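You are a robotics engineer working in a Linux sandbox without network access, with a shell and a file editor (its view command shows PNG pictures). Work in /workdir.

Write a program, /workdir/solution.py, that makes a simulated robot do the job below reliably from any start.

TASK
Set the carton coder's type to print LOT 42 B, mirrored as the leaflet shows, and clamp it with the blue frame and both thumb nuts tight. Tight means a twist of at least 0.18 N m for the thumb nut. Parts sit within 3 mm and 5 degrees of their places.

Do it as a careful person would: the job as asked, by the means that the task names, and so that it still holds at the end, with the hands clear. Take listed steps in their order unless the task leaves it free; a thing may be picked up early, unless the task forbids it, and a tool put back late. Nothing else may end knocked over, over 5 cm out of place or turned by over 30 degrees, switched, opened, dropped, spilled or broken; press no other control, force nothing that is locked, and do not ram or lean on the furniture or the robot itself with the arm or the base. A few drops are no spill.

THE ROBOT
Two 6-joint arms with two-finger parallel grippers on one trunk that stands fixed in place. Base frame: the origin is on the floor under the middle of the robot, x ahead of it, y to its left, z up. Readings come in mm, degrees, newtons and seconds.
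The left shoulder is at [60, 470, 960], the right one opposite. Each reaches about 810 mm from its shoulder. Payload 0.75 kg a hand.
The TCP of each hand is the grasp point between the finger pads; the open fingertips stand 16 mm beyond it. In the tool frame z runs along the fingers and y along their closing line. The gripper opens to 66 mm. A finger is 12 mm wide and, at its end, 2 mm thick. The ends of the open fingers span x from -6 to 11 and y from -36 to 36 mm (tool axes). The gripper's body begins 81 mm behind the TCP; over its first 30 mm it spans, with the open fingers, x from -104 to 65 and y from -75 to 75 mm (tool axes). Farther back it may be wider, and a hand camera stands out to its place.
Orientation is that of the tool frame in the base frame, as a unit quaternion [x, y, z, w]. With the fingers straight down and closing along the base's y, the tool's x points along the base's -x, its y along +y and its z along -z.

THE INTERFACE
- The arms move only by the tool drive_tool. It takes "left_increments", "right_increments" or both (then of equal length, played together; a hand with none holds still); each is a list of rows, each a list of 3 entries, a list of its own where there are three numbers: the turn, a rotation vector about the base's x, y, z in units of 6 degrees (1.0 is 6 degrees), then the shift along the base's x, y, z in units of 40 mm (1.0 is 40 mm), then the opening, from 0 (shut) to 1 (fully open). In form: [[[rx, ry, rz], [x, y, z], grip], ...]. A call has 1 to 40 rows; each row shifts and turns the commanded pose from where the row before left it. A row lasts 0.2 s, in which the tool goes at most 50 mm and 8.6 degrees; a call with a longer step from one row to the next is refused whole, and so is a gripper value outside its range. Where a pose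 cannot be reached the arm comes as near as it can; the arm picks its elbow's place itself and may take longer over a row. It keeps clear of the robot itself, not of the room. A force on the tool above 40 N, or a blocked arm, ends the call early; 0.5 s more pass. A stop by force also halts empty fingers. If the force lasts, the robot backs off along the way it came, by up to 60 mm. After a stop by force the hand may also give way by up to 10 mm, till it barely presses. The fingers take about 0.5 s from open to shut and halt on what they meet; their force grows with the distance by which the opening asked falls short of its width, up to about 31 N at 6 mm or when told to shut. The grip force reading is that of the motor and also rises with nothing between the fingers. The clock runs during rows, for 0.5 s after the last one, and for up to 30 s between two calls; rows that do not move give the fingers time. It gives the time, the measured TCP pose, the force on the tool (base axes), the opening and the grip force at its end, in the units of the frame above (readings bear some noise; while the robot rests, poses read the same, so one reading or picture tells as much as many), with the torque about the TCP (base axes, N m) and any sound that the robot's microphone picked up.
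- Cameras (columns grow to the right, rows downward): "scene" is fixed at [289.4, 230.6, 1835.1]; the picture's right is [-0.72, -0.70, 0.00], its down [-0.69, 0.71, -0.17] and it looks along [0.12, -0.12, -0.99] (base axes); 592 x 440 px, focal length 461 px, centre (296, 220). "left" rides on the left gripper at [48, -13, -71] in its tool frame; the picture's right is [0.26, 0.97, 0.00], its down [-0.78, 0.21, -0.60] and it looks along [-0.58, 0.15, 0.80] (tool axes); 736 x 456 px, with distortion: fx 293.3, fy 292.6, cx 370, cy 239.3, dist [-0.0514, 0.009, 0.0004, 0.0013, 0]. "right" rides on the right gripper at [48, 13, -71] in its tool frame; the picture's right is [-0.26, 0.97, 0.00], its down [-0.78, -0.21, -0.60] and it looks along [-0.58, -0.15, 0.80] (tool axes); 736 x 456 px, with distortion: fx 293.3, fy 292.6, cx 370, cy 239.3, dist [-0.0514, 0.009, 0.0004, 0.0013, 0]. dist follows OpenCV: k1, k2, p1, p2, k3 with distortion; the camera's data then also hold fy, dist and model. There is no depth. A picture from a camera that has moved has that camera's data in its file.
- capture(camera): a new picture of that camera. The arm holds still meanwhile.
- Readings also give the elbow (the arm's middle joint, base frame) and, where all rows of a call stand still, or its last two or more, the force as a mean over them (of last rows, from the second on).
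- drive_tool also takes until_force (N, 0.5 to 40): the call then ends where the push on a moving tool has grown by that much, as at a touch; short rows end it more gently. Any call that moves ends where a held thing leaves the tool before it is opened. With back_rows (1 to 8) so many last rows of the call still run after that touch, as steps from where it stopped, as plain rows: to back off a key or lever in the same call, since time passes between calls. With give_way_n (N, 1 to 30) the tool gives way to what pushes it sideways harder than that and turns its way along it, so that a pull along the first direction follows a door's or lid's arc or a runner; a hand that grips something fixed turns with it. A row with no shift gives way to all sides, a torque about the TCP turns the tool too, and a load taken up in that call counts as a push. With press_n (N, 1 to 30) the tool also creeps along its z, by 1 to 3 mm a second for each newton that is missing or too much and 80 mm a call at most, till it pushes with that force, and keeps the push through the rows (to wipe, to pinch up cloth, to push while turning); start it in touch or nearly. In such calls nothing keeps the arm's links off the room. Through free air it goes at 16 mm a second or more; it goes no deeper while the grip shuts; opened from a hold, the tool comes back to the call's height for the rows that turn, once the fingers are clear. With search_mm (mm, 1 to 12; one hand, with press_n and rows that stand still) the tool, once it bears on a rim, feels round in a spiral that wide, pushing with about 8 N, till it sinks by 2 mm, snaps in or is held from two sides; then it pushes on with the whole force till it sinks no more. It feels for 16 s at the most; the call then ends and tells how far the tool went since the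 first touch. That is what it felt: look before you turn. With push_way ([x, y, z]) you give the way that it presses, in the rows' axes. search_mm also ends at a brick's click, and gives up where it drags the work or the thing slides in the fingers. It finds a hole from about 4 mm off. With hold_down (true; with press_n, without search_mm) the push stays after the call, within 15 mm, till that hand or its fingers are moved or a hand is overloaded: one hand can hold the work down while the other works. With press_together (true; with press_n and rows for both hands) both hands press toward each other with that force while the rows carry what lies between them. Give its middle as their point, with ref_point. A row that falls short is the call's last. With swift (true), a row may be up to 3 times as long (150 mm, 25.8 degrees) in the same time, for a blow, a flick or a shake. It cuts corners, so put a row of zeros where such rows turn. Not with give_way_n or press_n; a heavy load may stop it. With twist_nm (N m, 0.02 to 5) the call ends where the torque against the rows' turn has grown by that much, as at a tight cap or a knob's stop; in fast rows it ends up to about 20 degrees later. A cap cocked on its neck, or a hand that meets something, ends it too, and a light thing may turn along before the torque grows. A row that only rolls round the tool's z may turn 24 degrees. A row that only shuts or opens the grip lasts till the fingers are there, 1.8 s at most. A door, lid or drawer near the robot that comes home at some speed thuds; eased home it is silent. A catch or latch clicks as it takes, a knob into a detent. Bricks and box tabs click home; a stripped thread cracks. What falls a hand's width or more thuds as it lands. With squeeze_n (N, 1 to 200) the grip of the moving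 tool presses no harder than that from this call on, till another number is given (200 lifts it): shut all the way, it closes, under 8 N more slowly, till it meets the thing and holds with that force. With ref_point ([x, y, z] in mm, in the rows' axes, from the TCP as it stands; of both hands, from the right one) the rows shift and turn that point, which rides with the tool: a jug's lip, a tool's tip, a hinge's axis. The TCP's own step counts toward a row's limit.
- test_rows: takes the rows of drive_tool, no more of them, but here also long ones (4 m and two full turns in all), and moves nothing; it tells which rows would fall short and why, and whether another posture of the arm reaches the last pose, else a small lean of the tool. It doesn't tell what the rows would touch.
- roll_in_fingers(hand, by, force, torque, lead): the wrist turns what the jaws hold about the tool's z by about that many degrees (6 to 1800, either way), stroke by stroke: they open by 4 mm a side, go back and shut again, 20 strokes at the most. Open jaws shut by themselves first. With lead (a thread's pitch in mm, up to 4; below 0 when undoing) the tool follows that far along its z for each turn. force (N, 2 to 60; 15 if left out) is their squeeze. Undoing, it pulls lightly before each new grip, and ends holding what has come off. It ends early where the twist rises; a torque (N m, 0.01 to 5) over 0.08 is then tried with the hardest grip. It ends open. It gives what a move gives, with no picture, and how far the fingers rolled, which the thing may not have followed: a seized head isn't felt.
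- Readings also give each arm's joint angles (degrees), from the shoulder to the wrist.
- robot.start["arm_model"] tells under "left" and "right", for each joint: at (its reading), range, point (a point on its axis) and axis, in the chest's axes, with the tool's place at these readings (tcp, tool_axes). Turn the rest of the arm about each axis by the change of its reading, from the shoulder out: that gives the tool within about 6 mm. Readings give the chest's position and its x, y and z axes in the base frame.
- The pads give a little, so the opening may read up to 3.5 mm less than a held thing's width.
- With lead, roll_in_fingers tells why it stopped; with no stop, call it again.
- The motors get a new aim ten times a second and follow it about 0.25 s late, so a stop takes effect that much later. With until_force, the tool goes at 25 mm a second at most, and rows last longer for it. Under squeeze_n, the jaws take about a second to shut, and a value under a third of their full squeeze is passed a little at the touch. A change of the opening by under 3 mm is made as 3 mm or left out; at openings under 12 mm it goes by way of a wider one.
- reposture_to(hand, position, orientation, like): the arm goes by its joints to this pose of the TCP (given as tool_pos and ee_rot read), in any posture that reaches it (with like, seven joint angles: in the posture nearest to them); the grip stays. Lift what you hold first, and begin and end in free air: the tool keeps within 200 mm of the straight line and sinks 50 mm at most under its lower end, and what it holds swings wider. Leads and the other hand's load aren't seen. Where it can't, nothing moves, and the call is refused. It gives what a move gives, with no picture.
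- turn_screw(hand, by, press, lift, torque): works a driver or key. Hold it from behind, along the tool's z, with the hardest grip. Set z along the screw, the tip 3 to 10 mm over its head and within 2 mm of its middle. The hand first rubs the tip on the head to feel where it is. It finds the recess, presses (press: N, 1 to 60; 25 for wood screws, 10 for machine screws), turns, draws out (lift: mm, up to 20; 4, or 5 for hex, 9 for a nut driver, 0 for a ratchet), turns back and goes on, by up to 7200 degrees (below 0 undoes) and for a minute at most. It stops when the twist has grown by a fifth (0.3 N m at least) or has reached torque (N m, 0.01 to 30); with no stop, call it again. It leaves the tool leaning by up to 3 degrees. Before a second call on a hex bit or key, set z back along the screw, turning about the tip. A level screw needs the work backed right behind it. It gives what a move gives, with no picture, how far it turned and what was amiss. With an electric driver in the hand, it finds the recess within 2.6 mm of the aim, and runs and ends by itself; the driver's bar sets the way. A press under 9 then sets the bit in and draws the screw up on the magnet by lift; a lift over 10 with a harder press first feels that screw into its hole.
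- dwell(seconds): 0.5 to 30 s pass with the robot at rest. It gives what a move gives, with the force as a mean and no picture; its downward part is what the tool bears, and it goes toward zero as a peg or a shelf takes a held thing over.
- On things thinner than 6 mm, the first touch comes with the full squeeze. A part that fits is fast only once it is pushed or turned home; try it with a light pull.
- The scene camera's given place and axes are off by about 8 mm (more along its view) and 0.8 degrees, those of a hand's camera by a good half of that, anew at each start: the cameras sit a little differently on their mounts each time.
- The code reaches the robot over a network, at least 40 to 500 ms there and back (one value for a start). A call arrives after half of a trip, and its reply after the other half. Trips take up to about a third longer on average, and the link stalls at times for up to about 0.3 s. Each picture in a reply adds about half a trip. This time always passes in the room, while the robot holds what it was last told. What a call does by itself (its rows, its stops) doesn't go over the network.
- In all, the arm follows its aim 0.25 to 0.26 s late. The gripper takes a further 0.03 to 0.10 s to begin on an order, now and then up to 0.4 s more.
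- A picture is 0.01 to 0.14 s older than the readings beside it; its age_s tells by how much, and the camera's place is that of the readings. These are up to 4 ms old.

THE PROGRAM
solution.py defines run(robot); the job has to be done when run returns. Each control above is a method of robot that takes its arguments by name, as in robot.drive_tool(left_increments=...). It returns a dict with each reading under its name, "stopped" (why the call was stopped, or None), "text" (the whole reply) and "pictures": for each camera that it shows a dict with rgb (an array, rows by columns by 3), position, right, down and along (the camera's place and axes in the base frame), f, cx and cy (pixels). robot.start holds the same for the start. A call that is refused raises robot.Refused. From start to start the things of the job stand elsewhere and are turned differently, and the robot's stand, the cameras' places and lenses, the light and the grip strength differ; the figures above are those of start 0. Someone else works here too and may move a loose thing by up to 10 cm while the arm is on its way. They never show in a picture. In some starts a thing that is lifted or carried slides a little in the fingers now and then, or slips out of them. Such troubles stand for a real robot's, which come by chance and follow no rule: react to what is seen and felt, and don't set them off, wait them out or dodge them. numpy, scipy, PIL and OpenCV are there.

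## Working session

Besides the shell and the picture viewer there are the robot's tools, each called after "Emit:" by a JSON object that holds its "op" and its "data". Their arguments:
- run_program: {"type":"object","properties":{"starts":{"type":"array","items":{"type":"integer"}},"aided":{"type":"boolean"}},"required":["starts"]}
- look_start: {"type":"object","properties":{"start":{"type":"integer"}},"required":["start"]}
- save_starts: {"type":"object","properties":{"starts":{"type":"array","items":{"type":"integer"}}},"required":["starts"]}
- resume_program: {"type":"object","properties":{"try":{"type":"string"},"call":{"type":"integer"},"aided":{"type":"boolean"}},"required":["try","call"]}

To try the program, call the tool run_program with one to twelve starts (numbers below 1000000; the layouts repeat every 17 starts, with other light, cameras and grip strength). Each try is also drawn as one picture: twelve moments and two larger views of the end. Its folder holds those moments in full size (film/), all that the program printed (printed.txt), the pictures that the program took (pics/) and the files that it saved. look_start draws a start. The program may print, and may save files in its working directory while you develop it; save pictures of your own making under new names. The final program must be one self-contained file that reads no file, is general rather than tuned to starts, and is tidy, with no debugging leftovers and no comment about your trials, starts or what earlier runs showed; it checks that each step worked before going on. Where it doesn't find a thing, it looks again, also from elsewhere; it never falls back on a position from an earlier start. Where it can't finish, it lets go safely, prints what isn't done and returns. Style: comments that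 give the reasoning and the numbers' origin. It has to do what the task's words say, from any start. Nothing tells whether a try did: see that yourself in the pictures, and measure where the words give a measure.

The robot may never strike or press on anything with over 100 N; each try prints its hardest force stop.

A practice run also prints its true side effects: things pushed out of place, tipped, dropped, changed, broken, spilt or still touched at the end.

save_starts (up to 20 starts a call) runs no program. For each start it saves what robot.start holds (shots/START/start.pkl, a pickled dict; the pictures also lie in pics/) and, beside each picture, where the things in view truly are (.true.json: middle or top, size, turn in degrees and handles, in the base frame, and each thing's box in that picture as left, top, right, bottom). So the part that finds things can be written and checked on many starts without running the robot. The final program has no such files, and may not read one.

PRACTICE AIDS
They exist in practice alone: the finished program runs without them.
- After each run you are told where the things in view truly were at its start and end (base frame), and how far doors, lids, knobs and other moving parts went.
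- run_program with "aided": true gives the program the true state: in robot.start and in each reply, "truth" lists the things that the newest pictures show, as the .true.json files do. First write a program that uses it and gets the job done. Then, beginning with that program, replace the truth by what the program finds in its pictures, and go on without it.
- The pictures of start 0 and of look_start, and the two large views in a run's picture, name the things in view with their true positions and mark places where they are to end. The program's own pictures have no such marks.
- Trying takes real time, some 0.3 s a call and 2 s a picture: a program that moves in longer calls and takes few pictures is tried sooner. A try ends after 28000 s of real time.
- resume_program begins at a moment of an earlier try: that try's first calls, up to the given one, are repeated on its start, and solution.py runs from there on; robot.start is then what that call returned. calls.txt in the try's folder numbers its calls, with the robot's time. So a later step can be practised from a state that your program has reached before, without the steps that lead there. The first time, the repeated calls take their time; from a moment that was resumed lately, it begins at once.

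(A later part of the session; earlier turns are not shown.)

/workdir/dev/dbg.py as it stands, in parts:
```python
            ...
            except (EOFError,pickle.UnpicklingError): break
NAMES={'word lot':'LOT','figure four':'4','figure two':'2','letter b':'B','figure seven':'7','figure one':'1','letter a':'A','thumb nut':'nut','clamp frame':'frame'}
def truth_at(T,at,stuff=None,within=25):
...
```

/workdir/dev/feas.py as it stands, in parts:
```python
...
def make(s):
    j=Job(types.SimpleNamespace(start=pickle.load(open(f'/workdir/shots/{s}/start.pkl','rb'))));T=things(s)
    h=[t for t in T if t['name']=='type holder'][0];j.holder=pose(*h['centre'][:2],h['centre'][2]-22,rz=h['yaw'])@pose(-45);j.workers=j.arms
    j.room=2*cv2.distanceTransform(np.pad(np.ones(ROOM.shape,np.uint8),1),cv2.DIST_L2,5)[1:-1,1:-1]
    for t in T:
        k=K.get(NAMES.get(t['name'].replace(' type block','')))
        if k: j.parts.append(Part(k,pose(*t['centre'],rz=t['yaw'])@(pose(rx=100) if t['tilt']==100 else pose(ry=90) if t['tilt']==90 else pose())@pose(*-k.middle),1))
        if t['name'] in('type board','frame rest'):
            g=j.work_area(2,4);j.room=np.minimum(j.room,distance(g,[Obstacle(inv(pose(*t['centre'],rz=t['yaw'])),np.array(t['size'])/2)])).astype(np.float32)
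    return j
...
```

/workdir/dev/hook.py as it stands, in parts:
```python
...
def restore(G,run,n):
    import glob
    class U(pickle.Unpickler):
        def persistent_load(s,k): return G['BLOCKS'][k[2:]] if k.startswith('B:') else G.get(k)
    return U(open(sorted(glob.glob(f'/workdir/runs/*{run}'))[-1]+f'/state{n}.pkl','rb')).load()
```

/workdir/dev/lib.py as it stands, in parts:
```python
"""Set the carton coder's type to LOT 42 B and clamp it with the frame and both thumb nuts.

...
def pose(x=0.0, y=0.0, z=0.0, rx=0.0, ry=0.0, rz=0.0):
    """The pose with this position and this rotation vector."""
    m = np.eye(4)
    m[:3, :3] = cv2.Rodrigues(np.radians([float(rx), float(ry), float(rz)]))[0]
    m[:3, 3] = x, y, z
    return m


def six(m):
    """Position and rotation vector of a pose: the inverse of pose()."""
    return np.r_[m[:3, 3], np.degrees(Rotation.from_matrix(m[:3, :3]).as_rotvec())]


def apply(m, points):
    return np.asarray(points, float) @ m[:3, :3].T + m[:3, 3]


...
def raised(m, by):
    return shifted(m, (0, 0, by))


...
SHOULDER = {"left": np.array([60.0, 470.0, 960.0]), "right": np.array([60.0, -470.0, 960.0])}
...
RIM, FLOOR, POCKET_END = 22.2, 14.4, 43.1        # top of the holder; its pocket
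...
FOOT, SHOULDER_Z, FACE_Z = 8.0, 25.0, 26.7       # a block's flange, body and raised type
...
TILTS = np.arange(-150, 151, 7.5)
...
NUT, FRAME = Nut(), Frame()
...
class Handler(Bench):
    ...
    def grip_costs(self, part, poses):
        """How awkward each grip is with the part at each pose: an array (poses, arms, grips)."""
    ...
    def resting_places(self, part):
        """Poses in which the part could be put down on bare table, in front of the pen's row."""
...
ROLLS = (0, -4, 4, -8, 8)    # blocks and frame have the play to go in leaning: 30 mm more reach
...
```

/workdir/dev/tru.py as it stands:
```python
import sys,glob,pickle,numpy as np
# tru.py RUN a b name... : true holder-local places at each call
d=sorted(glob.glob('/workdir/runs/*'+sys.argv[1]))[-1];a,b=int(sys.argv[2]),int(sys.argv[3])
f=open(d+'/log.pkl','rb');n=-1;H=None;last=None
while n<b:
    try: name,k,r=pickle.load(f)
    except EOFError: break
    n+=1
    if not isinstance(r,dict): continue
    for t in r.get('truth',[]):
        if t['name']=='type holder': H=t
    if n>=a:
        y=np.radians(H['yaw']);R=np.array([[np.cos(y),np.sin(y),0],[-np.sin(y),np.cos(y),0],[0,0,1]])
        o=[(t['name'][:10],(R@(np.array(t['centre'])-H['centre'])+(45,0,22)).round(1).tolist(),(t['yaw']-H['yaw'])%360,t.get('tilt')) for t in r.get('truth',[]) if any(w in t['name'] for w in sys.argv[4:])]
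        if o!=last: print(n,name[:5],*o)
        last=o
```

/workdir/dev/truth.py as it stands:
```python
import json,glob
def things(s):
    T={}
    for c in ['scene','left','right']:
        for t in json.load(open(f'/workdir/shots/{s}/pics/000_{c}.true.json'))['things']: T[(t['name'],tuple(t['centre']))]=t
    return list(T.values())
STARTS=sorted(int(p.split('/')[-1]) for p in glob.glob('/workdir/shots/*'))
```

```bash
cd /workdir; grep -E 'DROP|CRASH|draw nearer' -A0 runs/034*/out.txt | grep -v '^--' | sed -E 's/runs.034_start//; s/.out.txt//; s/ +/ /g' | cut -c1-120
```

```text
11:[98 235s] DROP LOT [-46. 4. 92.] 0.00
11:[140 296s] DROP 4 [-212. -162. 97.] 0.00
11:[205 410s] DROP 2 [-167. 37. 101.] 0.00
11:[256 498s] DROP B [-149. 0. 94.] 0.00
11:[529 966s] DROP nut [-40. 34. 91.] 0.00
11:[583 1070s] DROP nut [-325. -122. 81.] 0.00
25:[98 230s] DROP LOT [-137. 2. 109.] 0.00
25:[146 313s] DROP 4 [-86. -30. 97.] 0.00
25:[241 496s] DROP 2 [ -24. -103. 90.] 0.00
25:[368 758s] DROP B [-149. -33. 96.] 0.00
25:[443 909s] DROP frame [117. -44. 82.] 0.00
25:[466 941s] draw nearer frame right 48 0.00 [ 473.48 -351.89 775.58]
25:[558 1120s] DROP nut [-127. 0. 83.] 0.00
25:[609 1207s] DROP nut [-87. -10. 96.] 0.00
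27:[66 152s] DROP LOT [ 32. -96. 74.] 0.00
27:[118 246s] DROP 4 [-45. 4. 93.] 0.00
27:[218 434s] draw nearer 2 right 36 45.00 [ 497.27 -459.52 786.46]
27:[225 449s] DROP 2 [-236. -49. 85.] 0.00
27:[298 589s] DROP B [-252. -141. 98.] 0.00
27:[495 997s] DROP nut [72. -8. 92.] 0.00
27:[556 1092s] draw nearer nut right 42 30.00 [ 476.01 -551.09 781.97]
27:[622 1214s] DROP nut [-68. -5. 92.] 0.00
3:[87 219s] DROP LOT [-275. -75. 79.] 0.00
3:[180 407s] DROP 4 [-204. 20. 76.] 0.00
3:[328 708s] DROP 2 [-148. -29. 69.] 0.00
3:[405 849s] DROP B [-154. -67. 96.] 0.00
3:[502 1029s] DROP nut [-113. -33. 97.] 0.00
3:[583 1173s] DROP nut [-125. -115. 83.] 0.00
4:[103 278s] DROP LOT [ 22. -27. 77.] 0.00
4:[156 379s] DROP 4 [-90. -96. 90.] 0.00
4:[240 576s] DROP 2 [-100. -119. 90.] 0.00
4:[325 755s] DROP B [-192. 21. 71.] 0.00
4:[432 981s] DROP nut [-85. -30. 90.] 0.00
4:[564 1252s] DROP nut [-254. -64. 75.] 0.00
40:[84 198s] DROP LOT [-101. -101. 98.] 0.00
40:[182 402s] DROP 4 [-101. 12. 92.] 0.00
40:[277 587s] DROP 2 [-277. 1. 96.] 0.00
40:[328 676s] DROP B [-64. -19. 99.] 0.00
40:[406 822s] draw nearer frame right 48 0.00 [ 462.45 -251.07 782.16]
40:[414 842s] DROP frame [ 177. -153. 66.] 0.00
40:[431 865s] draw nearer frame right 48 0.00 [ 461.55 -251.59 782.84]
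40:[457 906s] draw nearer frame right 48 0.00 [ 460.53 -251.77 769.67]
40:[482 944s] draw nearer frame right 48 0.00 [ 459.5 -251.59 770.38]
40:[509 985s] draw nearer frame right 48 0.00 [ 459.03 -251.37 770.69]
40:[536 1028s] draw nearer frame right 48 0.00 [ 458.6 -251.07 769.89]
40:[654 1260s] DROP nut [-45. 48. 84.] 0.00
```

```bash
cd /workdir && cat > w <<'E'
#!/bin/bash
# w RUN a b [grep -v]
./o $1 "TW|at grip|STATE|REPLY|${4:-zzz}" 9000 | awk -F'[][ ]' -v a=$2 -v b=$3 '$2>=a && $2<=b' | sed -E 's/^\[([0-9]+) [0-9]+s\]/\1/'
E
chmod +x w; ./w 034_start40 400 650 'spot|seat|sight|hold|parts' | head -40; ./w 034_start25 435 545 'seat|sight|hold'; python3 dev/tru.py 034_start25 440 545 clamp 'frame rest' | sed "s/clamp fram/F/; s/frame rest/R/" | tr -d "',()" | head -24
```

```text
401 inspect LOT 0.82 169 [1.48 -0.16 -0.5 -0.03 0.19 0.05] 0.54
401 inspect 4 0.83 76 [1.7 0.26 0.11 -0.09 -0.62 0.01] 0.25
401 inspect 2 0.81 76 [1.84 0.1 0.72 -0.45 -0.94 -0.36] 0.46
403 inspect B 0.72 79 [1.51 0.45 -0.35 -0.1 -0.44 0.19] 0.52
403 plan frame right 0 -150.00 inf inf 0.20
406 draw nearer frame right 48 0.00 [462.45 -251.07 782.16]
414 DROP frame [177. -153. 66.] 0.00
414 TROUBLE test drop
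421 inspect LOT 0.87 179 [0.63 -0.1 -0.24 -0.16 -0.44 0.01] 0.49
421 inspect 4 0.89 82 [0.28 0.56 -0.23 0.42 0.51 -0.19] 0.22
421 inspect 2 0.87 82 [0.37 0.57 -0.84 0.32 0.13 0.49] 0.37
423 inspect B 0.71 78 [0.71 -0.36 -0.28 0.3 -0.73 -0.15] 0.54
431 plan frame right 0 -150.00 inf inf 0.20
431 draw nearer frame right 48 0.00 [461.55 -251.59 782.84]
439 put down [1.57 -0.56 0.63]
442 TROUBLE the frame does not come into a grip that fits it
449 inspect LOT 0.98 202 [0.22 -0.23 -0.39 -0.47 0.26 0.21] 0.61
451 inspect 4 0.98 90 [0.15 0.2 -0.48 -0.18 0.43 -0.11] 0.16
451 inspect 2 0.90 85 [0.24 0.26 -0.89 0.3 0.33 0.07] 0.48
451 inspect B 0.89 98 [0.08 -0.26 -0.31 0.12 0.22 -0. ] 0.65
457 plan frame right 0 -150.00 inf inf 0.20
457 draw nearer frame right 48 0.00 [460.53 -251.77 769.67]
464 put down [-0.12 0.13 -2.1 ]
467 TROUBLE the frame does not come into a grip that fits it
474 inspect LOT 0.94 193 [0.62 0.05 -0.5 0.18 -0.08 -0.12] 0.61
474 inspect 4 0.99 91 [0.22 0.5 -0.75 0.05 0.64 -0.14] 0.21
476 inspect 2 0.93 87 [0.97 0.17 -0.45 0.33 -0.47 0.41] 0.47
476 inspect B 0.98 108 [0.61 -0.16 -0.44 0.3 -0.36 -0.18] 0.64
482 plan frame right 0 -150.00 inf inf 0.20
482 draw nearer frame right 48 0.00 [459.5 -251.59 770.38]
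489 put down [-2.85 -2.05 -0.85]
492 TROUBLE the frame does not come into a grip that fits it
499 inspect LOT 0.99 204 [0.2 -0.31 0.07 -0.39 0.47 0.23] 0.61
499 inspect 4 1.00 92 [0.23 0.39 0.2 0.18 0.55 -0.17] 0.17
499 inspect 2 0.96 90 [0.24 0.41 -0. 0.17 0.66 -0.03] 0.44
499 inspect B 0.99 109 [0.05 0.1 0.02 0.16 0.63 0.01] 0.66
509 plan frame right 0 -150.00 inf inf 0.20
509 draw nearer frame right 48 0.00 [459.03 -251.37 770.69]
516 put down [1.14 -0.25 0.13]
519 TROUBLE the frame does not come into a grip that fits it
436 measure frame 1.00 116 [-0.93 0.44 -1.26 -0.11 -0.52 0.12]
439 shut [-1.95 -0.05 -0.08] 35.20 36
443 DROP frame [117. -44. 82.] 0.00
443 TROUBLE test drop
450 inspect LOT 0.67 137 [0.91 0.24 -0.85 -0.03 -0.13 -0.38] 0.37
450 inspect 4 0.80 74 [0.89 0.76 -0.68 0.23 -0.75 0.22] 0.26
452 inspect 2 0.96 90 [0.39 -0.04 0.64 -0.06 -0.14 0.27] 0.38
454 inspect B 0.63 69 [0.21 -0.51 2.23 -0.59 -0.14 -0.78] 0.55
466 spot [460. -398. 771.] frame 0.93 [457.67 -407.49 760.58] 0
466 parts 7 0.83 1, nut 0.93 0, nut 0.85 0, 1 0.77 0, A 0.76 2, frame 0.93 0,
466 plan frame right 0 -150.00 inf inf 0.00
466 draw nearer frame right 48 0.00 [473.48 -351.89 775.58]
473 put down [0.12 -1.15 -1.82]
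476 TROUBLE the frame does not come into a grip that fits it
483 inspect LOT 0.95 195 [1.37 -0.8 -0.49 -0.58 0.27 0.72] 0.61
483 inspect 4 1.00 92 [1.54 -0.17 -0.27 0.33 0.06 0.15] 0.23
483 inspect 2 1.00 94 [1.37 -0.89 -0.26 0.54 0.54 0.63] 0.47
485 inspect B 0.96 106 [1.28 -0.24 0.03 -0.15 0.64 0.04] 0.57
493 parts 7 0.83 1, nut 0.93 0, nut 0.85 0, 1 0.77 0, A 0.76 2,
509 spot [468. -348. 771.] frame 0.91 [472.45 -348.38 763.47] 3
513 spot [372. 6. 759.] A 0.85 [376.25 8.39 782.7 ] 1
517 spot [393. -108. 759.] 1 0.84 [388.23 -106. 782.41] 1
519 spot [404. -195. 759.] 7 0.82 [397.69 -196.93 781.16] 2
522 far off [-1.67 -5.9 -13.36]
523 spot [409. 135. 759.] nut 0.92 [408.37 136.82 774.4 ] 0
523 spot [314. 87. 759.] nut 0.87 [312.58 84.67 774.2 ] 1
523 parts frame 0.91 3, A 0.85 0, 1 0.84 0, 7 0.82 1, nut 0.92 0, nut 0.87 0,
523 plan frame right 0 7.50 1.98 0.02 0.00
526 measure frame 0.98 141 [-0.37 1.64 -1.36 0.51 -0.78 -0.16]
529 shut [-1.39 -0.17 -0.3 ] 35.20 36
440 drive F [206.5 -115.5 47.0] 14.0 0 R [205.6 -114.4 6.0] 14.0 0
442 drive F [192.2 -96.2 3.0] 10.0 0 R [211.0 -145.0 6.0] 14.0 0
453 drive F [192.2 -96.2 3.0] 10.0 0
455 drive F [192.2 -96.2 3.0] 10.0 0 R [211.0 -145.0 6.0] 14.0 0
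461 drive F [192.2 -96.2 3.0] 10.0 0
463 drive F [192.2 -96.2 3.0] 10.0 0 R [211.0 -145.0 6.0] 14.0 0
470 drive F [190.1 -97.0 3.0] 353.0 0
471 drive F [189.0 -97.9 35.0] 353.0 0
472 drive F [130.6 -76.8 40.0] 353.0 0
473 drive F [133.9 -74.0 3.0] 353.0 0
529 drive F [133.8 -75.0 4.0] 353.0 0
530 drive F [133.7 -76.0 35.0] 353.0 0
532 drive F [2.2 -7.3 51.0] 0.0 1
534 drive F [-1.2 0.0 49.0] 0.0 1
535 drive F [-2.1 1.1 44.0] 0.0 1
536 drive F [-1.3 -1.0 43.0] 0.0 1
537 drive F [-2.1 1.1 43.0] 0.0 1
538 drive F [-1.2 0.0 43.0] 0.0 1
539 drive F [0.8 -0.1 36.0] 0.0 0
540 drive F [-0.3 -1.1 26.0] 0.0 1
541 drive F [-0.1 0.9 26.0] 0.0 1
542 drive F [-1.1 1.0 26.0] 0.0 1
543 drive F [-1.1 1.0 25.0] 0.0 0
```

```bash
cd /workdir && grep REPLY runs/034_start25/out.txt | cut -c1-200; python3 dev/tru.py 034_start25 440 700 'frame rest' | tr -d "',()" | head; sed -n 464,480p runs/034_start25/calls.txt | cut -c1-120; ls runs/034_start25/pics | tail -150 | head -3; cat dev/moves.py | head -30
```

```text
[191 406s] REPLY drive_tool stopped in row 6 (right hand): the held thing left the tool; the commanded pose is now the measured one ['stopped in row 6 (right hand): the held thing left the tool; the c
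[470 956s] REPLY drive_tool None ['heard: thud']
440 drive frame rest [205.6 -114.4 6.0] 14.0 0
442 drive frame rest [211.0 -145.0 6.0] 14.0 0
453 drive
455 drive frame rest [211.0 -145.0 6.0] 14.0 0
461 drive
463 drive frame rest [211.0 -145.0 6.0] 14.0 0
470 drive
464 938.8 s capture
465 941.3 s drive_tool
466 941.5 s capture
467 951.4 s drive_tool
468 953.1 s drive_tool
469 955.2 s drive_tool
470 956.5 s drive_tool
471 958.7 s drive_tool
472 960.6 s drive_tool
473 963.1 s drive_tool
474 964.0 s drive_tool
475 965.3 s drive_tool
476 967.4 s drive_tool
477 968.4 s drive_tool
478 969.5 s drive_tool
479 971.6 s drive_tool
480 973.7 s drive_tool
478_right.json
478_right.png
480_right.json
import sys;sys.path.insert(0,'/workdir/dev')
import hook,glob,re
d=sorted(glob.glob('/workdir/runs/*'+sys.argv[1]))[-1];seen=set();a=int(sys.argv[3]) if len(sys.argv)>3 else 0;b=int(sys.argv[4]) if len(sys.argv)>4 else 1e9
for n,(name,k,r) in enumerate(hook.load(d)):
    if n>b: break
    for t in (r.get('truth',[]) if isinstance(r,dict) else []):
        key=(t['name'],tuple(t['centre']),t.get('yaw'),t.get('tilt'))
        if re.search(sys.argv[2],t['name']) and key not in seen:
            seen.add(key)
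            if n>=a: print(n,*key)
```

View /workdir/runs/034_start25/film.png

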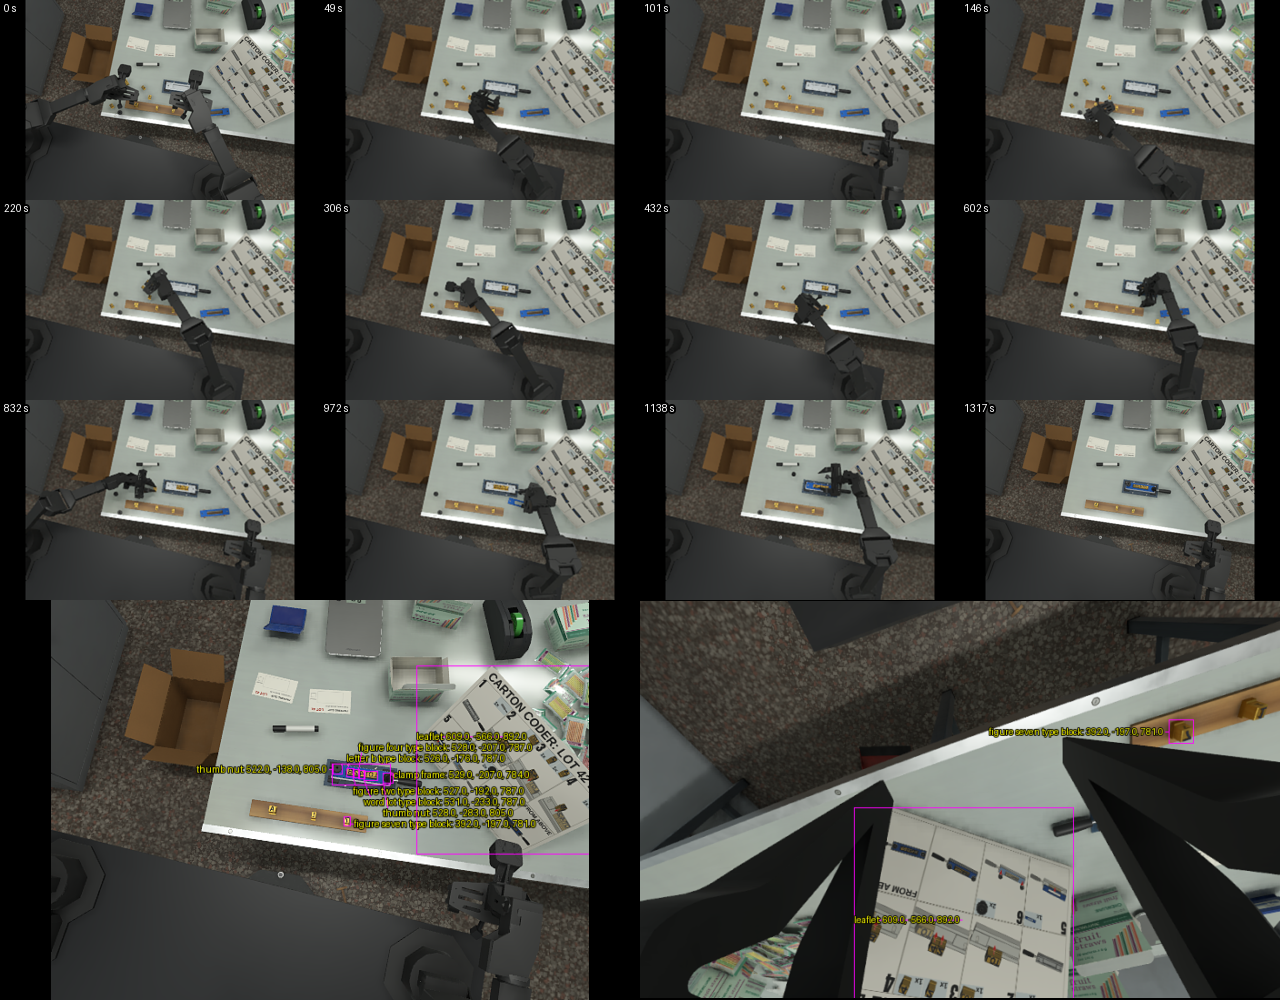

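```bash
cd /workdir && ./w 034_start40 540 700 'spot|seat|sight|hold|parts|inspect' | head -24; ls runs/034_start40/state*; cat > tmp/f40.py <<'E'
import sys;sys.path.insert(0,'/workdir/dev')
from dbg import *
import lib,hook
j=hook.restore(vars(lib),sys.argv[1],int(sys.argv[2]))
fr=[p for p in j.parts if p.kind is FRAME][0]
print([(p.kind.name,apply(inv(j.holder),p.middle).round().tolist()) for p in j.parts])
print('shoulders',[apply(inv(j.holder),SHOULDER[k]).round() for k in SHOULDER])
places = np.array([pose(0, 0, FLOOR + FOOT, rz=yaw) @ pose(rx=roll) for yaw in (0, 180) for roll in ROLLS])
c=j.grip_costs(fr,j.holder@raised(places,4))
def show(t,c): print(t,[(j.workers[a].side[0],g//len(TILTS),TILTS[g%len(TILTS)],round(c[a,g],1)) for a,g in zip(*np.nonzero(np.isfinite(c)))][:8])
show('final',c.min(0));show('take',j.grip_costs(fr,fr.pose[None])[0])
P=j.resting_places(fr);print(len(P));t=j.grip_costs(fr,P)
for a in range(2):
    ok=np.isfinite(t[:,a]).any(1);print(j.workers[a].side,ok.sum(),[(six(inv(j.holder)@p)[[0,1,5]].round().tolist()) for p in P[ok]][:12])
cv2.imwrite('/workdir/tmp/a.png',cv2.resize(np.uint8((j.room*4).clip(0,120)+100*(j.room>16))[::-1],None,fx=2.5,fy=2.5))
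E
python3 tmp/f40.py 034_start40 403 | sed 's/np.[a-z0-9]*//g'
```

```text
543 put down [0.97 0.75 -1.21]
546 TROUBLE the frame does not come into a grip that fits it
601 plan frame right 3 15.00 2.66 9.66 0.20
603 measure frame 0.98 165 [-0.12 -0.01 -0.64 0.86 0.18 0. ]
606 shut [0.36 0.18 -0.48] 35.00 36
611 put down [2.68 9.12 15.26]
612 plan frame right 3 15.00 0.00 12.87 0.20
616 put down [-0.12 -0.53 -3.93]
619 plan frame left 3 -22.50 3.06 1.69 0.20
622 measure frame 0.99 138 [-2.7 -0.33 -0.51 -0.44 0.22 -0.08]
626 shut [0.9 -0.4 1.65] 35.00 36
645 plan nut left 23 45.00 0.68 0.67 0.17
647 measure nut 0.98 59 [0.81 -0.78 0.17 -0.43 0.05 -0.78]
650 shut [0.07 -0.53 -0.77] 24.80 25.60
654 DROP nut [-45. 48. 84.] 0.00
654 TROUBLE test drop
691 plan nut right 2 15.00 1.97 1.34 0.17
694 measure nut 0.98 59 [0.37 0.03 1.57 0.19 -0.22 0.69]
697 shut [0.12 -0.08 -0.48] 24.50 25.60
runs/034_start40/state1032.pkl
runs/034_start40/state160.pkl
runs/034_start40/state173.pkl
runs/034_start40/state180.pkl
runs/034_start40/state182.pkl
runs/034_start40/state236.pkl
runs/034_start40/state250.pkl
runs/034_start40/state275.pkl
runs/034_start40/state277.pkl
runs/034_start40/state306.pkl
runs/034_start40/state319.pkl
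runs/034_start40/state326.pkl
runs/034_start40/state328.pkl
runs/034_start40/state387.pkl
runs/034_start40/state403.pkl
runs/034_start40/state414.pkl
runs/034_start40/state442.pkl
runs/034_start40/state467.pkl
runs/034_start40/state492.pkl
runs/034_start40/state519.pkl
runs/034_start40/state546.pkl
runs/034_start40/state628.pkl
runs/034_start40/state645.pkl
runs/034_start40/state652.pkl
runs/034_start40/state654.pkl
runs/034_start40/state699.pkl
runs/034_start40/state710.pkl
runs/034_start40/state74.pkl
runs/034_start40/state753.pkl
runs/034_start40/state796.pkl
runs/034_start40/state84.pkl
runs/034_start40/state840.pkl
runs/034_start40/state881.pkl
runs/034_start40/state933.pkl
runs/034_start40/state991.pkl
[('frame', [150.0, -84.0, 15.0]), ('A', [-230.0, -135.0, 21.0]), ('7', [-24.0, -135.0, 22.0]), ('1', [-115.0, -135.0, 22.0]), ('nut', [-99.0, 60.0, 12.0]), ('nut', [-9.0, -55.0, -0.0])]
shoulders [array([-639., -101.,  208.]), array([ 134., -635.,  208.])]
final [('l', (0), (-52.5), (2.7)), ('l', (0), (-45.0), (1.8)), ('l', (0), (-37.5), (0.8)), ('l', (0), (-30.0), (0.4)), ('l', (0), (-22.5), (0.2)), ('l', (0), (22.5), (0.5)), ('l', (0), (30.0), (0.4)), ('l', (0), (37.5), (0.5))]
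take [('r', (0), (-52.5), (1.9)), ('r', (0), (-45.0), (1.3)), ('r', (0), (-37.5), (0.8)), ('r', (0), (-30.0), (0.4)), ('r', (0), (-22.5), (0.2)), ('r', (0), (-15.0), (0.1)), ('r', (0), (-7.5), (0.0)), ('r', (0), (0.0), (0.0))]
108
right 8 [[135.0, -135.0, 0.0], [135.0, -135.0, 180.0], [180.0, -180.0, 0.0], [180.0, -180.0, 180.0], [180.0, -165.0, 0.0], [180.0, -165.0, 180.0], [180.0, -30.0, 120.0], [180.0, -30.0, -60.0]]
left 96 [[-360.0, -15.0, 90.0], [-360.0, -15.0, -90.0], [-360.0, -0.0, 90.0], [-360.0, -0.0, -90.0], [-360.0, 15.0, 90.0], [-360.0, 15.0, -90.0], [-360.0, 30.0, 90.0], [-360.0, 30.0, -90.0], [-360.0, 45.0, 90.0], [-360.0, 45.0, -90.0], [-360.0, 60.0, 90.0], [-360.0, 60.0, -90.0]]
```

View /workdir/tmp/a.png

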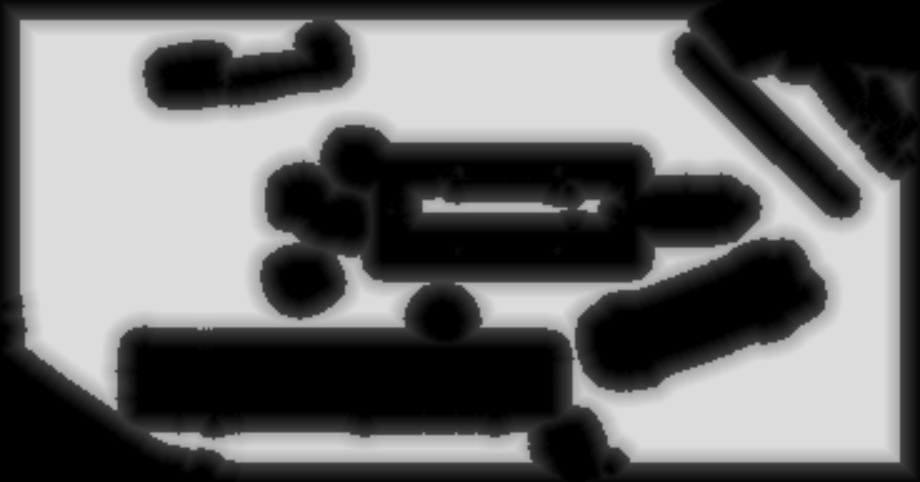

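```bash
cd /workdir && ./w 034_start40 690 712 'spot|parts' | cut -c1-110; python3 dev/tru.py 034_start40 699 712 nut | tr -d "',()" | sed 's/thumb nut//g'; ./w 034_start4 430 720 'spot|parts|sight|shut' | cut -c1-100
```

```text
691 plan nut right 2 15.00 1.97 1.34 0.17
694 measure nut 0.98 59 [0.37 0.03 1.57 0.19 -0.22 0.69]
697 shut [0.12 -0.08 -0.48] 24.50 25.60
699 hold nut 0.73 [-0.01 -0.08 0.01] 0.73 [-0. -0.62 0.49]
701 hold nut 0.54 [-0.11 0.02 0. ] 0.54 [-0.12 0.24 0.14]
701 sight 0.95 98 [0.04 0.18 -0.05 0.19 -0.24 0.05]
703 seat [-0.39 2.42 1.35 0.36 -0.12 0.04] 24.50
704 seat [-0.8 0.26 -7.4 0.21 0.02 0.05] 24.50
710 inspect nut 0.56 74 [-0.17 1.09 -9.5 0.83 1.49 0.23] 0.56
710 TROUBLE the nut does not sit in its place
699 captu  [13.8 282.8 11.0] 351.0 66  [-9.6 -52.4 44.0] 287.0 180
700 drive  [13.8 282.8 11.0] 351.0 66  [73.8 -0.2 75.0] 274.0 180
702 drive  [13.8 282.8 11.0] 351.0 66  [69.4 0.4 69.0] 274.0 180
703 drive  [13.8 282.8 11.0] 351.0 66  [68.6 1.0 60.0] 274.0 180
704 drive  [13.8 282.8 11.0] 351.0 66  [69.7 -1.0 51.0] 274.0 180
705 drive  [13.8 282.8 11.0] 351.0 66  [69.4 0.4 49.0] 274.0 180
706 drive  [13.8 282.8 11.0] 351.0 66  [70.2 -0.1 46.0] 275.0 180
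430 hold nut 1.00 [-0.55 -0.05 0. ] 1.00 [-0.54 -0.37 0.4 ]
432 DROP nut [-85. -30. 90.] 0.00
432 TROUBLE test drop
439 inspect LOT 0.80 164 [0.44 0.64 -0.3 0.02 0.27 0.3 ] 0.48
439 inspect 4 0.84 77 [0.56 0.54 -0.41 -0.32 -0.48 0.06] 0.18
439 inspect 2 0.88 78 [0.14 0.41 0.15 -0.14 0.52 0.71] 0.43
441 inspect B 0.93 102 [-1.89 0.61 -0.83 0.02 0.44 0.03] 0.62
443 inspect frame 0.98 293 [0.61 -1.02 -0.05 0.9 0.16 0.1 ] 0.99
461 plan nut right 17 -7.50 1.18 0.02 0.00
463 measure nut 0.75 54 [-0.57 -0.91 0.24 -0.38 -0.57 0.25]
469 TROUBLE the right hand is held up 6 mm from its aim
472 far off [-0.85 -2.89 -10.2 ]
477 inspect LOT 0.83 170 [0.09 -0.62 -0.36 -0.72 1.07 0.68] 0.50
477 inspect 4 0.89 82 [0.55 -0.22 -0.04 -0.01 0.21 -0.21] 0.23
477 inspect 2 0.86 81 [0.85 -1.04 0.54 -0.81 0.89 1.01] 0.52
477 inspect B 0.85 93 [-0.93 -0.94 0.19 -0.9 -0.16 -0.88] 0.56
479 inspect frame 0.98 315 [0.11 -1.26 -1.25 -0.18 -0.27 0.31] 0.98
499 plan nut right 0 52.50 0.70 0.91 0.00
501 measure nut 0.87 67 [-0.88 -0.58 1.85 0.33 0.2 0.17]
506 hold nut 0.82 [-0.53 0.02 -0.01] 0.82 [-0.53 0.16 -0.54]
508 hold nut 0.92 [0.02 -0.04 -0.02] 0.92 [0.01 -0.33 -0.67]
510 seat [1.23 0.98 5.37 0.41 -0.42 -0.26] 24.20
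511 seat [-1.19 -0.38 3.47 0.37 0.59 -0.48] 24.20
512 seat [-0.67 0.13 -1. -0.07 0.5 -0.23] 24.20
513 seat [-0.31 0.27 -1.04 0.07 -0.42 0.1 ] 24.20
519 inspect nut 0.92 121 [-0.39 -0.09 -0.67 -0.73 1.64 -8.49] 0.92
519 plan nut right 2 15.00 1.17 0.44 0.17
521 measure nut 0.88 53 [0.38 -0.28 1.3 0.19 -0.41 0.55]
527 hold nut 1.00 [0.11 0.06 0.01] 0.95 [-0.08 1.29 -1.31]
529 hold nut 0.97 [0.13 0.09 0.01] 0.97 [0.1 1.05 0.63]
531 seat [0.58 -0.23 -0.88 0.09 -0.13 0.1 ] 24.30
532 seat [0.7 0.31 -4.89 0.11 -0.11 0.06] 24.30
538 inspect nut 0.23 30 [-1.97 1.94 4.21 -2.05 0.99 0.96] 0.23
538 TROUBLE the nut does not sit in its place
542 inspect nut 0.14 19 [0.51 1.94 -0.47 -0.58 0.22 1.73] 0.14
554 plan nut left 1 -150.00 1.89 5.74 0.17
557 measure nut 1.00 60 [0.37 -0.51 -1.84 -0.06 -0.3 2.49]
562 hold nut 1.00 [-0.25 -0.14 0.02] 1.00 [-0.3 -0.58 0.35]
564 DROP nut [-254. -64. 75.] 0.00
564 TROUBLE test drop
581 plan nut right 11 150.00 1.32 6.38 0.17
584 measure nut 0.84 56 [1.43 1.66 0.08 0.58 -0.85 0.28]
589 hold nut 1.00 [0.11 0.34 0.06] 1.00 [0.14 1.56 0.33]
591 hold nut 1.00 [0.05 0.26 0.04] 0.98 [0.06 1.06 0.24]
592 put down [2.12 -0.26 -0.57]
595 plan nut right 0 150.00 1.96 4.99 0.17
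597 measure nut 1.00 68 [-1.5 -0.35 -0.84 -0.11 0.19 0.71]
602 hold nut 1.00 [-0.12 0.17 0.02] 1.00 [-0.13 0.83 -0.43]
604 hold nut 1.00 [0.02 0.12 0.01] 1.00 [0. 0.59 -0.4 ]
605 put down [0.34 1.89 0.64]
608 plan nut right 0 52.50 0.81 0.91 0.17
610 measure nut 0.67 50 [-2.22 -2.31 -5.31 0.49 -0.19 -0.28]
615 hold nut 0.61 [-1.23 0.13 -0. ] 0.77 [-1.97 3.85 -3.81]
617 hold nut 0.77 [-0.08 0.12 -0.02] 0.79 [-0.1 1.01 0.23]
619 seat [0.71 0.78 4.61 0.04 -0.32 0.29] 24.20
620 seat [0.11 0.5 3.61 0.49 0.13 -0.44] 24.20
621 seat [2.07 -3.32 -2.63 0.18 0.42 -0.07] 24.20
622 seat [3.01 -0.35 -1.74 0.31 -0.22 -0.05] 24.20
628 inspect nut 0.27 35 [-0.88 -1.02 5.18 1.23 0.24 -0.57] 0.28
628 TROUBLE the nut does not sit in its place
632 inspect nut 0.17 22 [-1.14 2.39 5.41 -0.05 0.65 -0.21] 0.17
696 TROUBLE the nut is not to be seen
```

```bash
cd /workdir && python3 - <<'E'
import sys;sys.path.insert(0,'dev')
from truth import *
import collections
C=collections.defaultdict(set)
for s in STARTS:
    for t in things(s):
        if any(w in t['name'] for w in('nut','block','clamp')) and t.get('tilt'): C[(t['name'][:10],t['tilt'])].add(s%17)
print(dict(C))
E
f(){ python3 dev/tru.py "$@" | tr -d "',()" | sed 's/thumb nut//g'; }; f 034_start40 0 660 nut | head -5; f 034_start4 519 536 nut;f 034_start4 604 626 nut; ./v 034_start4 'v0(52[0-9]|538|6[012][0-9])' 6 300
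```

```text
{('figure fou', 12): {1}, ('letter b t', 100): {5}, ('figure two', 90): {6, 15}, ('word lot t', 17): {10}, ('word lot t', 7): {14}}
0 start  [-116.0 35.0 12.0] 248.0 0  [-13.1 -71.8 12.0] 347.0 0
17 drive  [-116.0 35.0 12.0] 248.0 0  [-52.5 -83.8 12.0] 347.0 0
83 drive  [-116.0 35.0 12.0] 248.0 0  [-9.1 -55.2 12.0] 288.0 180
181 drive  [-99.2 59.9 12.0] 219.0 0  [-9.1 -55.2 12.0] 288.0 180
314 drive  [-99.7 59.0 12.0] 219.0 0  [-9.7 -56.0 12.0] 288.0 180
519 captu
525 drive  [70.3 0.5 46.0] 74.0 0  [-135.4 -90.8 13.0] 188.0 180
526 drive  [70.3 0.5 46.0] 74.0 0  [-134.5 -91.9 44.0] 187.0 180
528 drive  [70.3 0.5 46.0] 74.0 0  [-69.0 0.9 75.0] 178.0 180
530 drive  [70.3 0.5 46.0] 74.0 0  [-70.8 2.1 70.0] 179.0 180
531 drive  [70.3 0.5 46.0] 74.0 0  [-70.0 1.0 58.0] 179.0 180
532 drive  [70.3 0.5 46.0] 74.0 0  [-70.0 1.0 54.0] 179.0 180
533 drive  [70.3 0.5 46.0] 74.0 0  [-70.8 2.1 53.0] 179.0 180
534 drive  [70.3 0.5 46.0] 74.0 0  [-90.0 16.9 38.0] 268.0 63
535 drive  [70.3 0.5 46.0] 74.0 0  [-166.2 34.7 13.0] 233.0 180
604 captu  [70.3 0.5 46.0] 74.0 0  [89.3 -180.9 50.0] 259.0 105
605 drive  [70.3 0.5 46.0] 74.0 0  [87.4 -179.7 16.0] 259.0 105
606 drive  [70.3 0.5 46.0] 74.0 0  [88.5 -178.8 17.0] 259.0 105
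607 drive  [70.3 0.5 46.0] 74.0 0  [77.1 -181.2 12.0] 293.0 67
613 drive  [70.3 0.5 46.0] 74.0 0  [77.0 -182.2 12.0] 291.0 67
614 drive  [70.3 0.5 46.0] 74.0 0  [77.8 -183.3 43.0] 291.0 67
616 drive  [70.3 0.5 46.0] 74.0 0  [-71.7 3.3 62.0] 42.0 27
618 drive  [70.3 0.5 46.0] 74.0 0  [-71.5 4.3 59.0] 41.0 27
619 drive  [70.3 0.5 46.0] 74.0 0  [-70.4 5.1 51.0] 41.0 27
620 drive  [70.3 0.5 46.0] 74.0 0  [-70.4 5.1 51.0] 40.0 29
621 drive  [70.3 0.5 46.0] 74.0 0  [-66.2 6.5 45.0] 41.0 29
622 drive  [70.3 0.5 46.0] 74.0 0  [-69.1 7.0 46.0] 41.0 29
623 drive  [70.3 0.5 46.0] 74.0 0  [-69.0 7.9 46.0] 40.0 29
624 drive  [70.3 0.5 46.0] 74.0 0  [-125.6 165.4 12.0] 308.0 67
625 drive  [70.3 0.5 46.0] 74.0 0  [-129.7 164.9 12.0] 289.0 66
14
```

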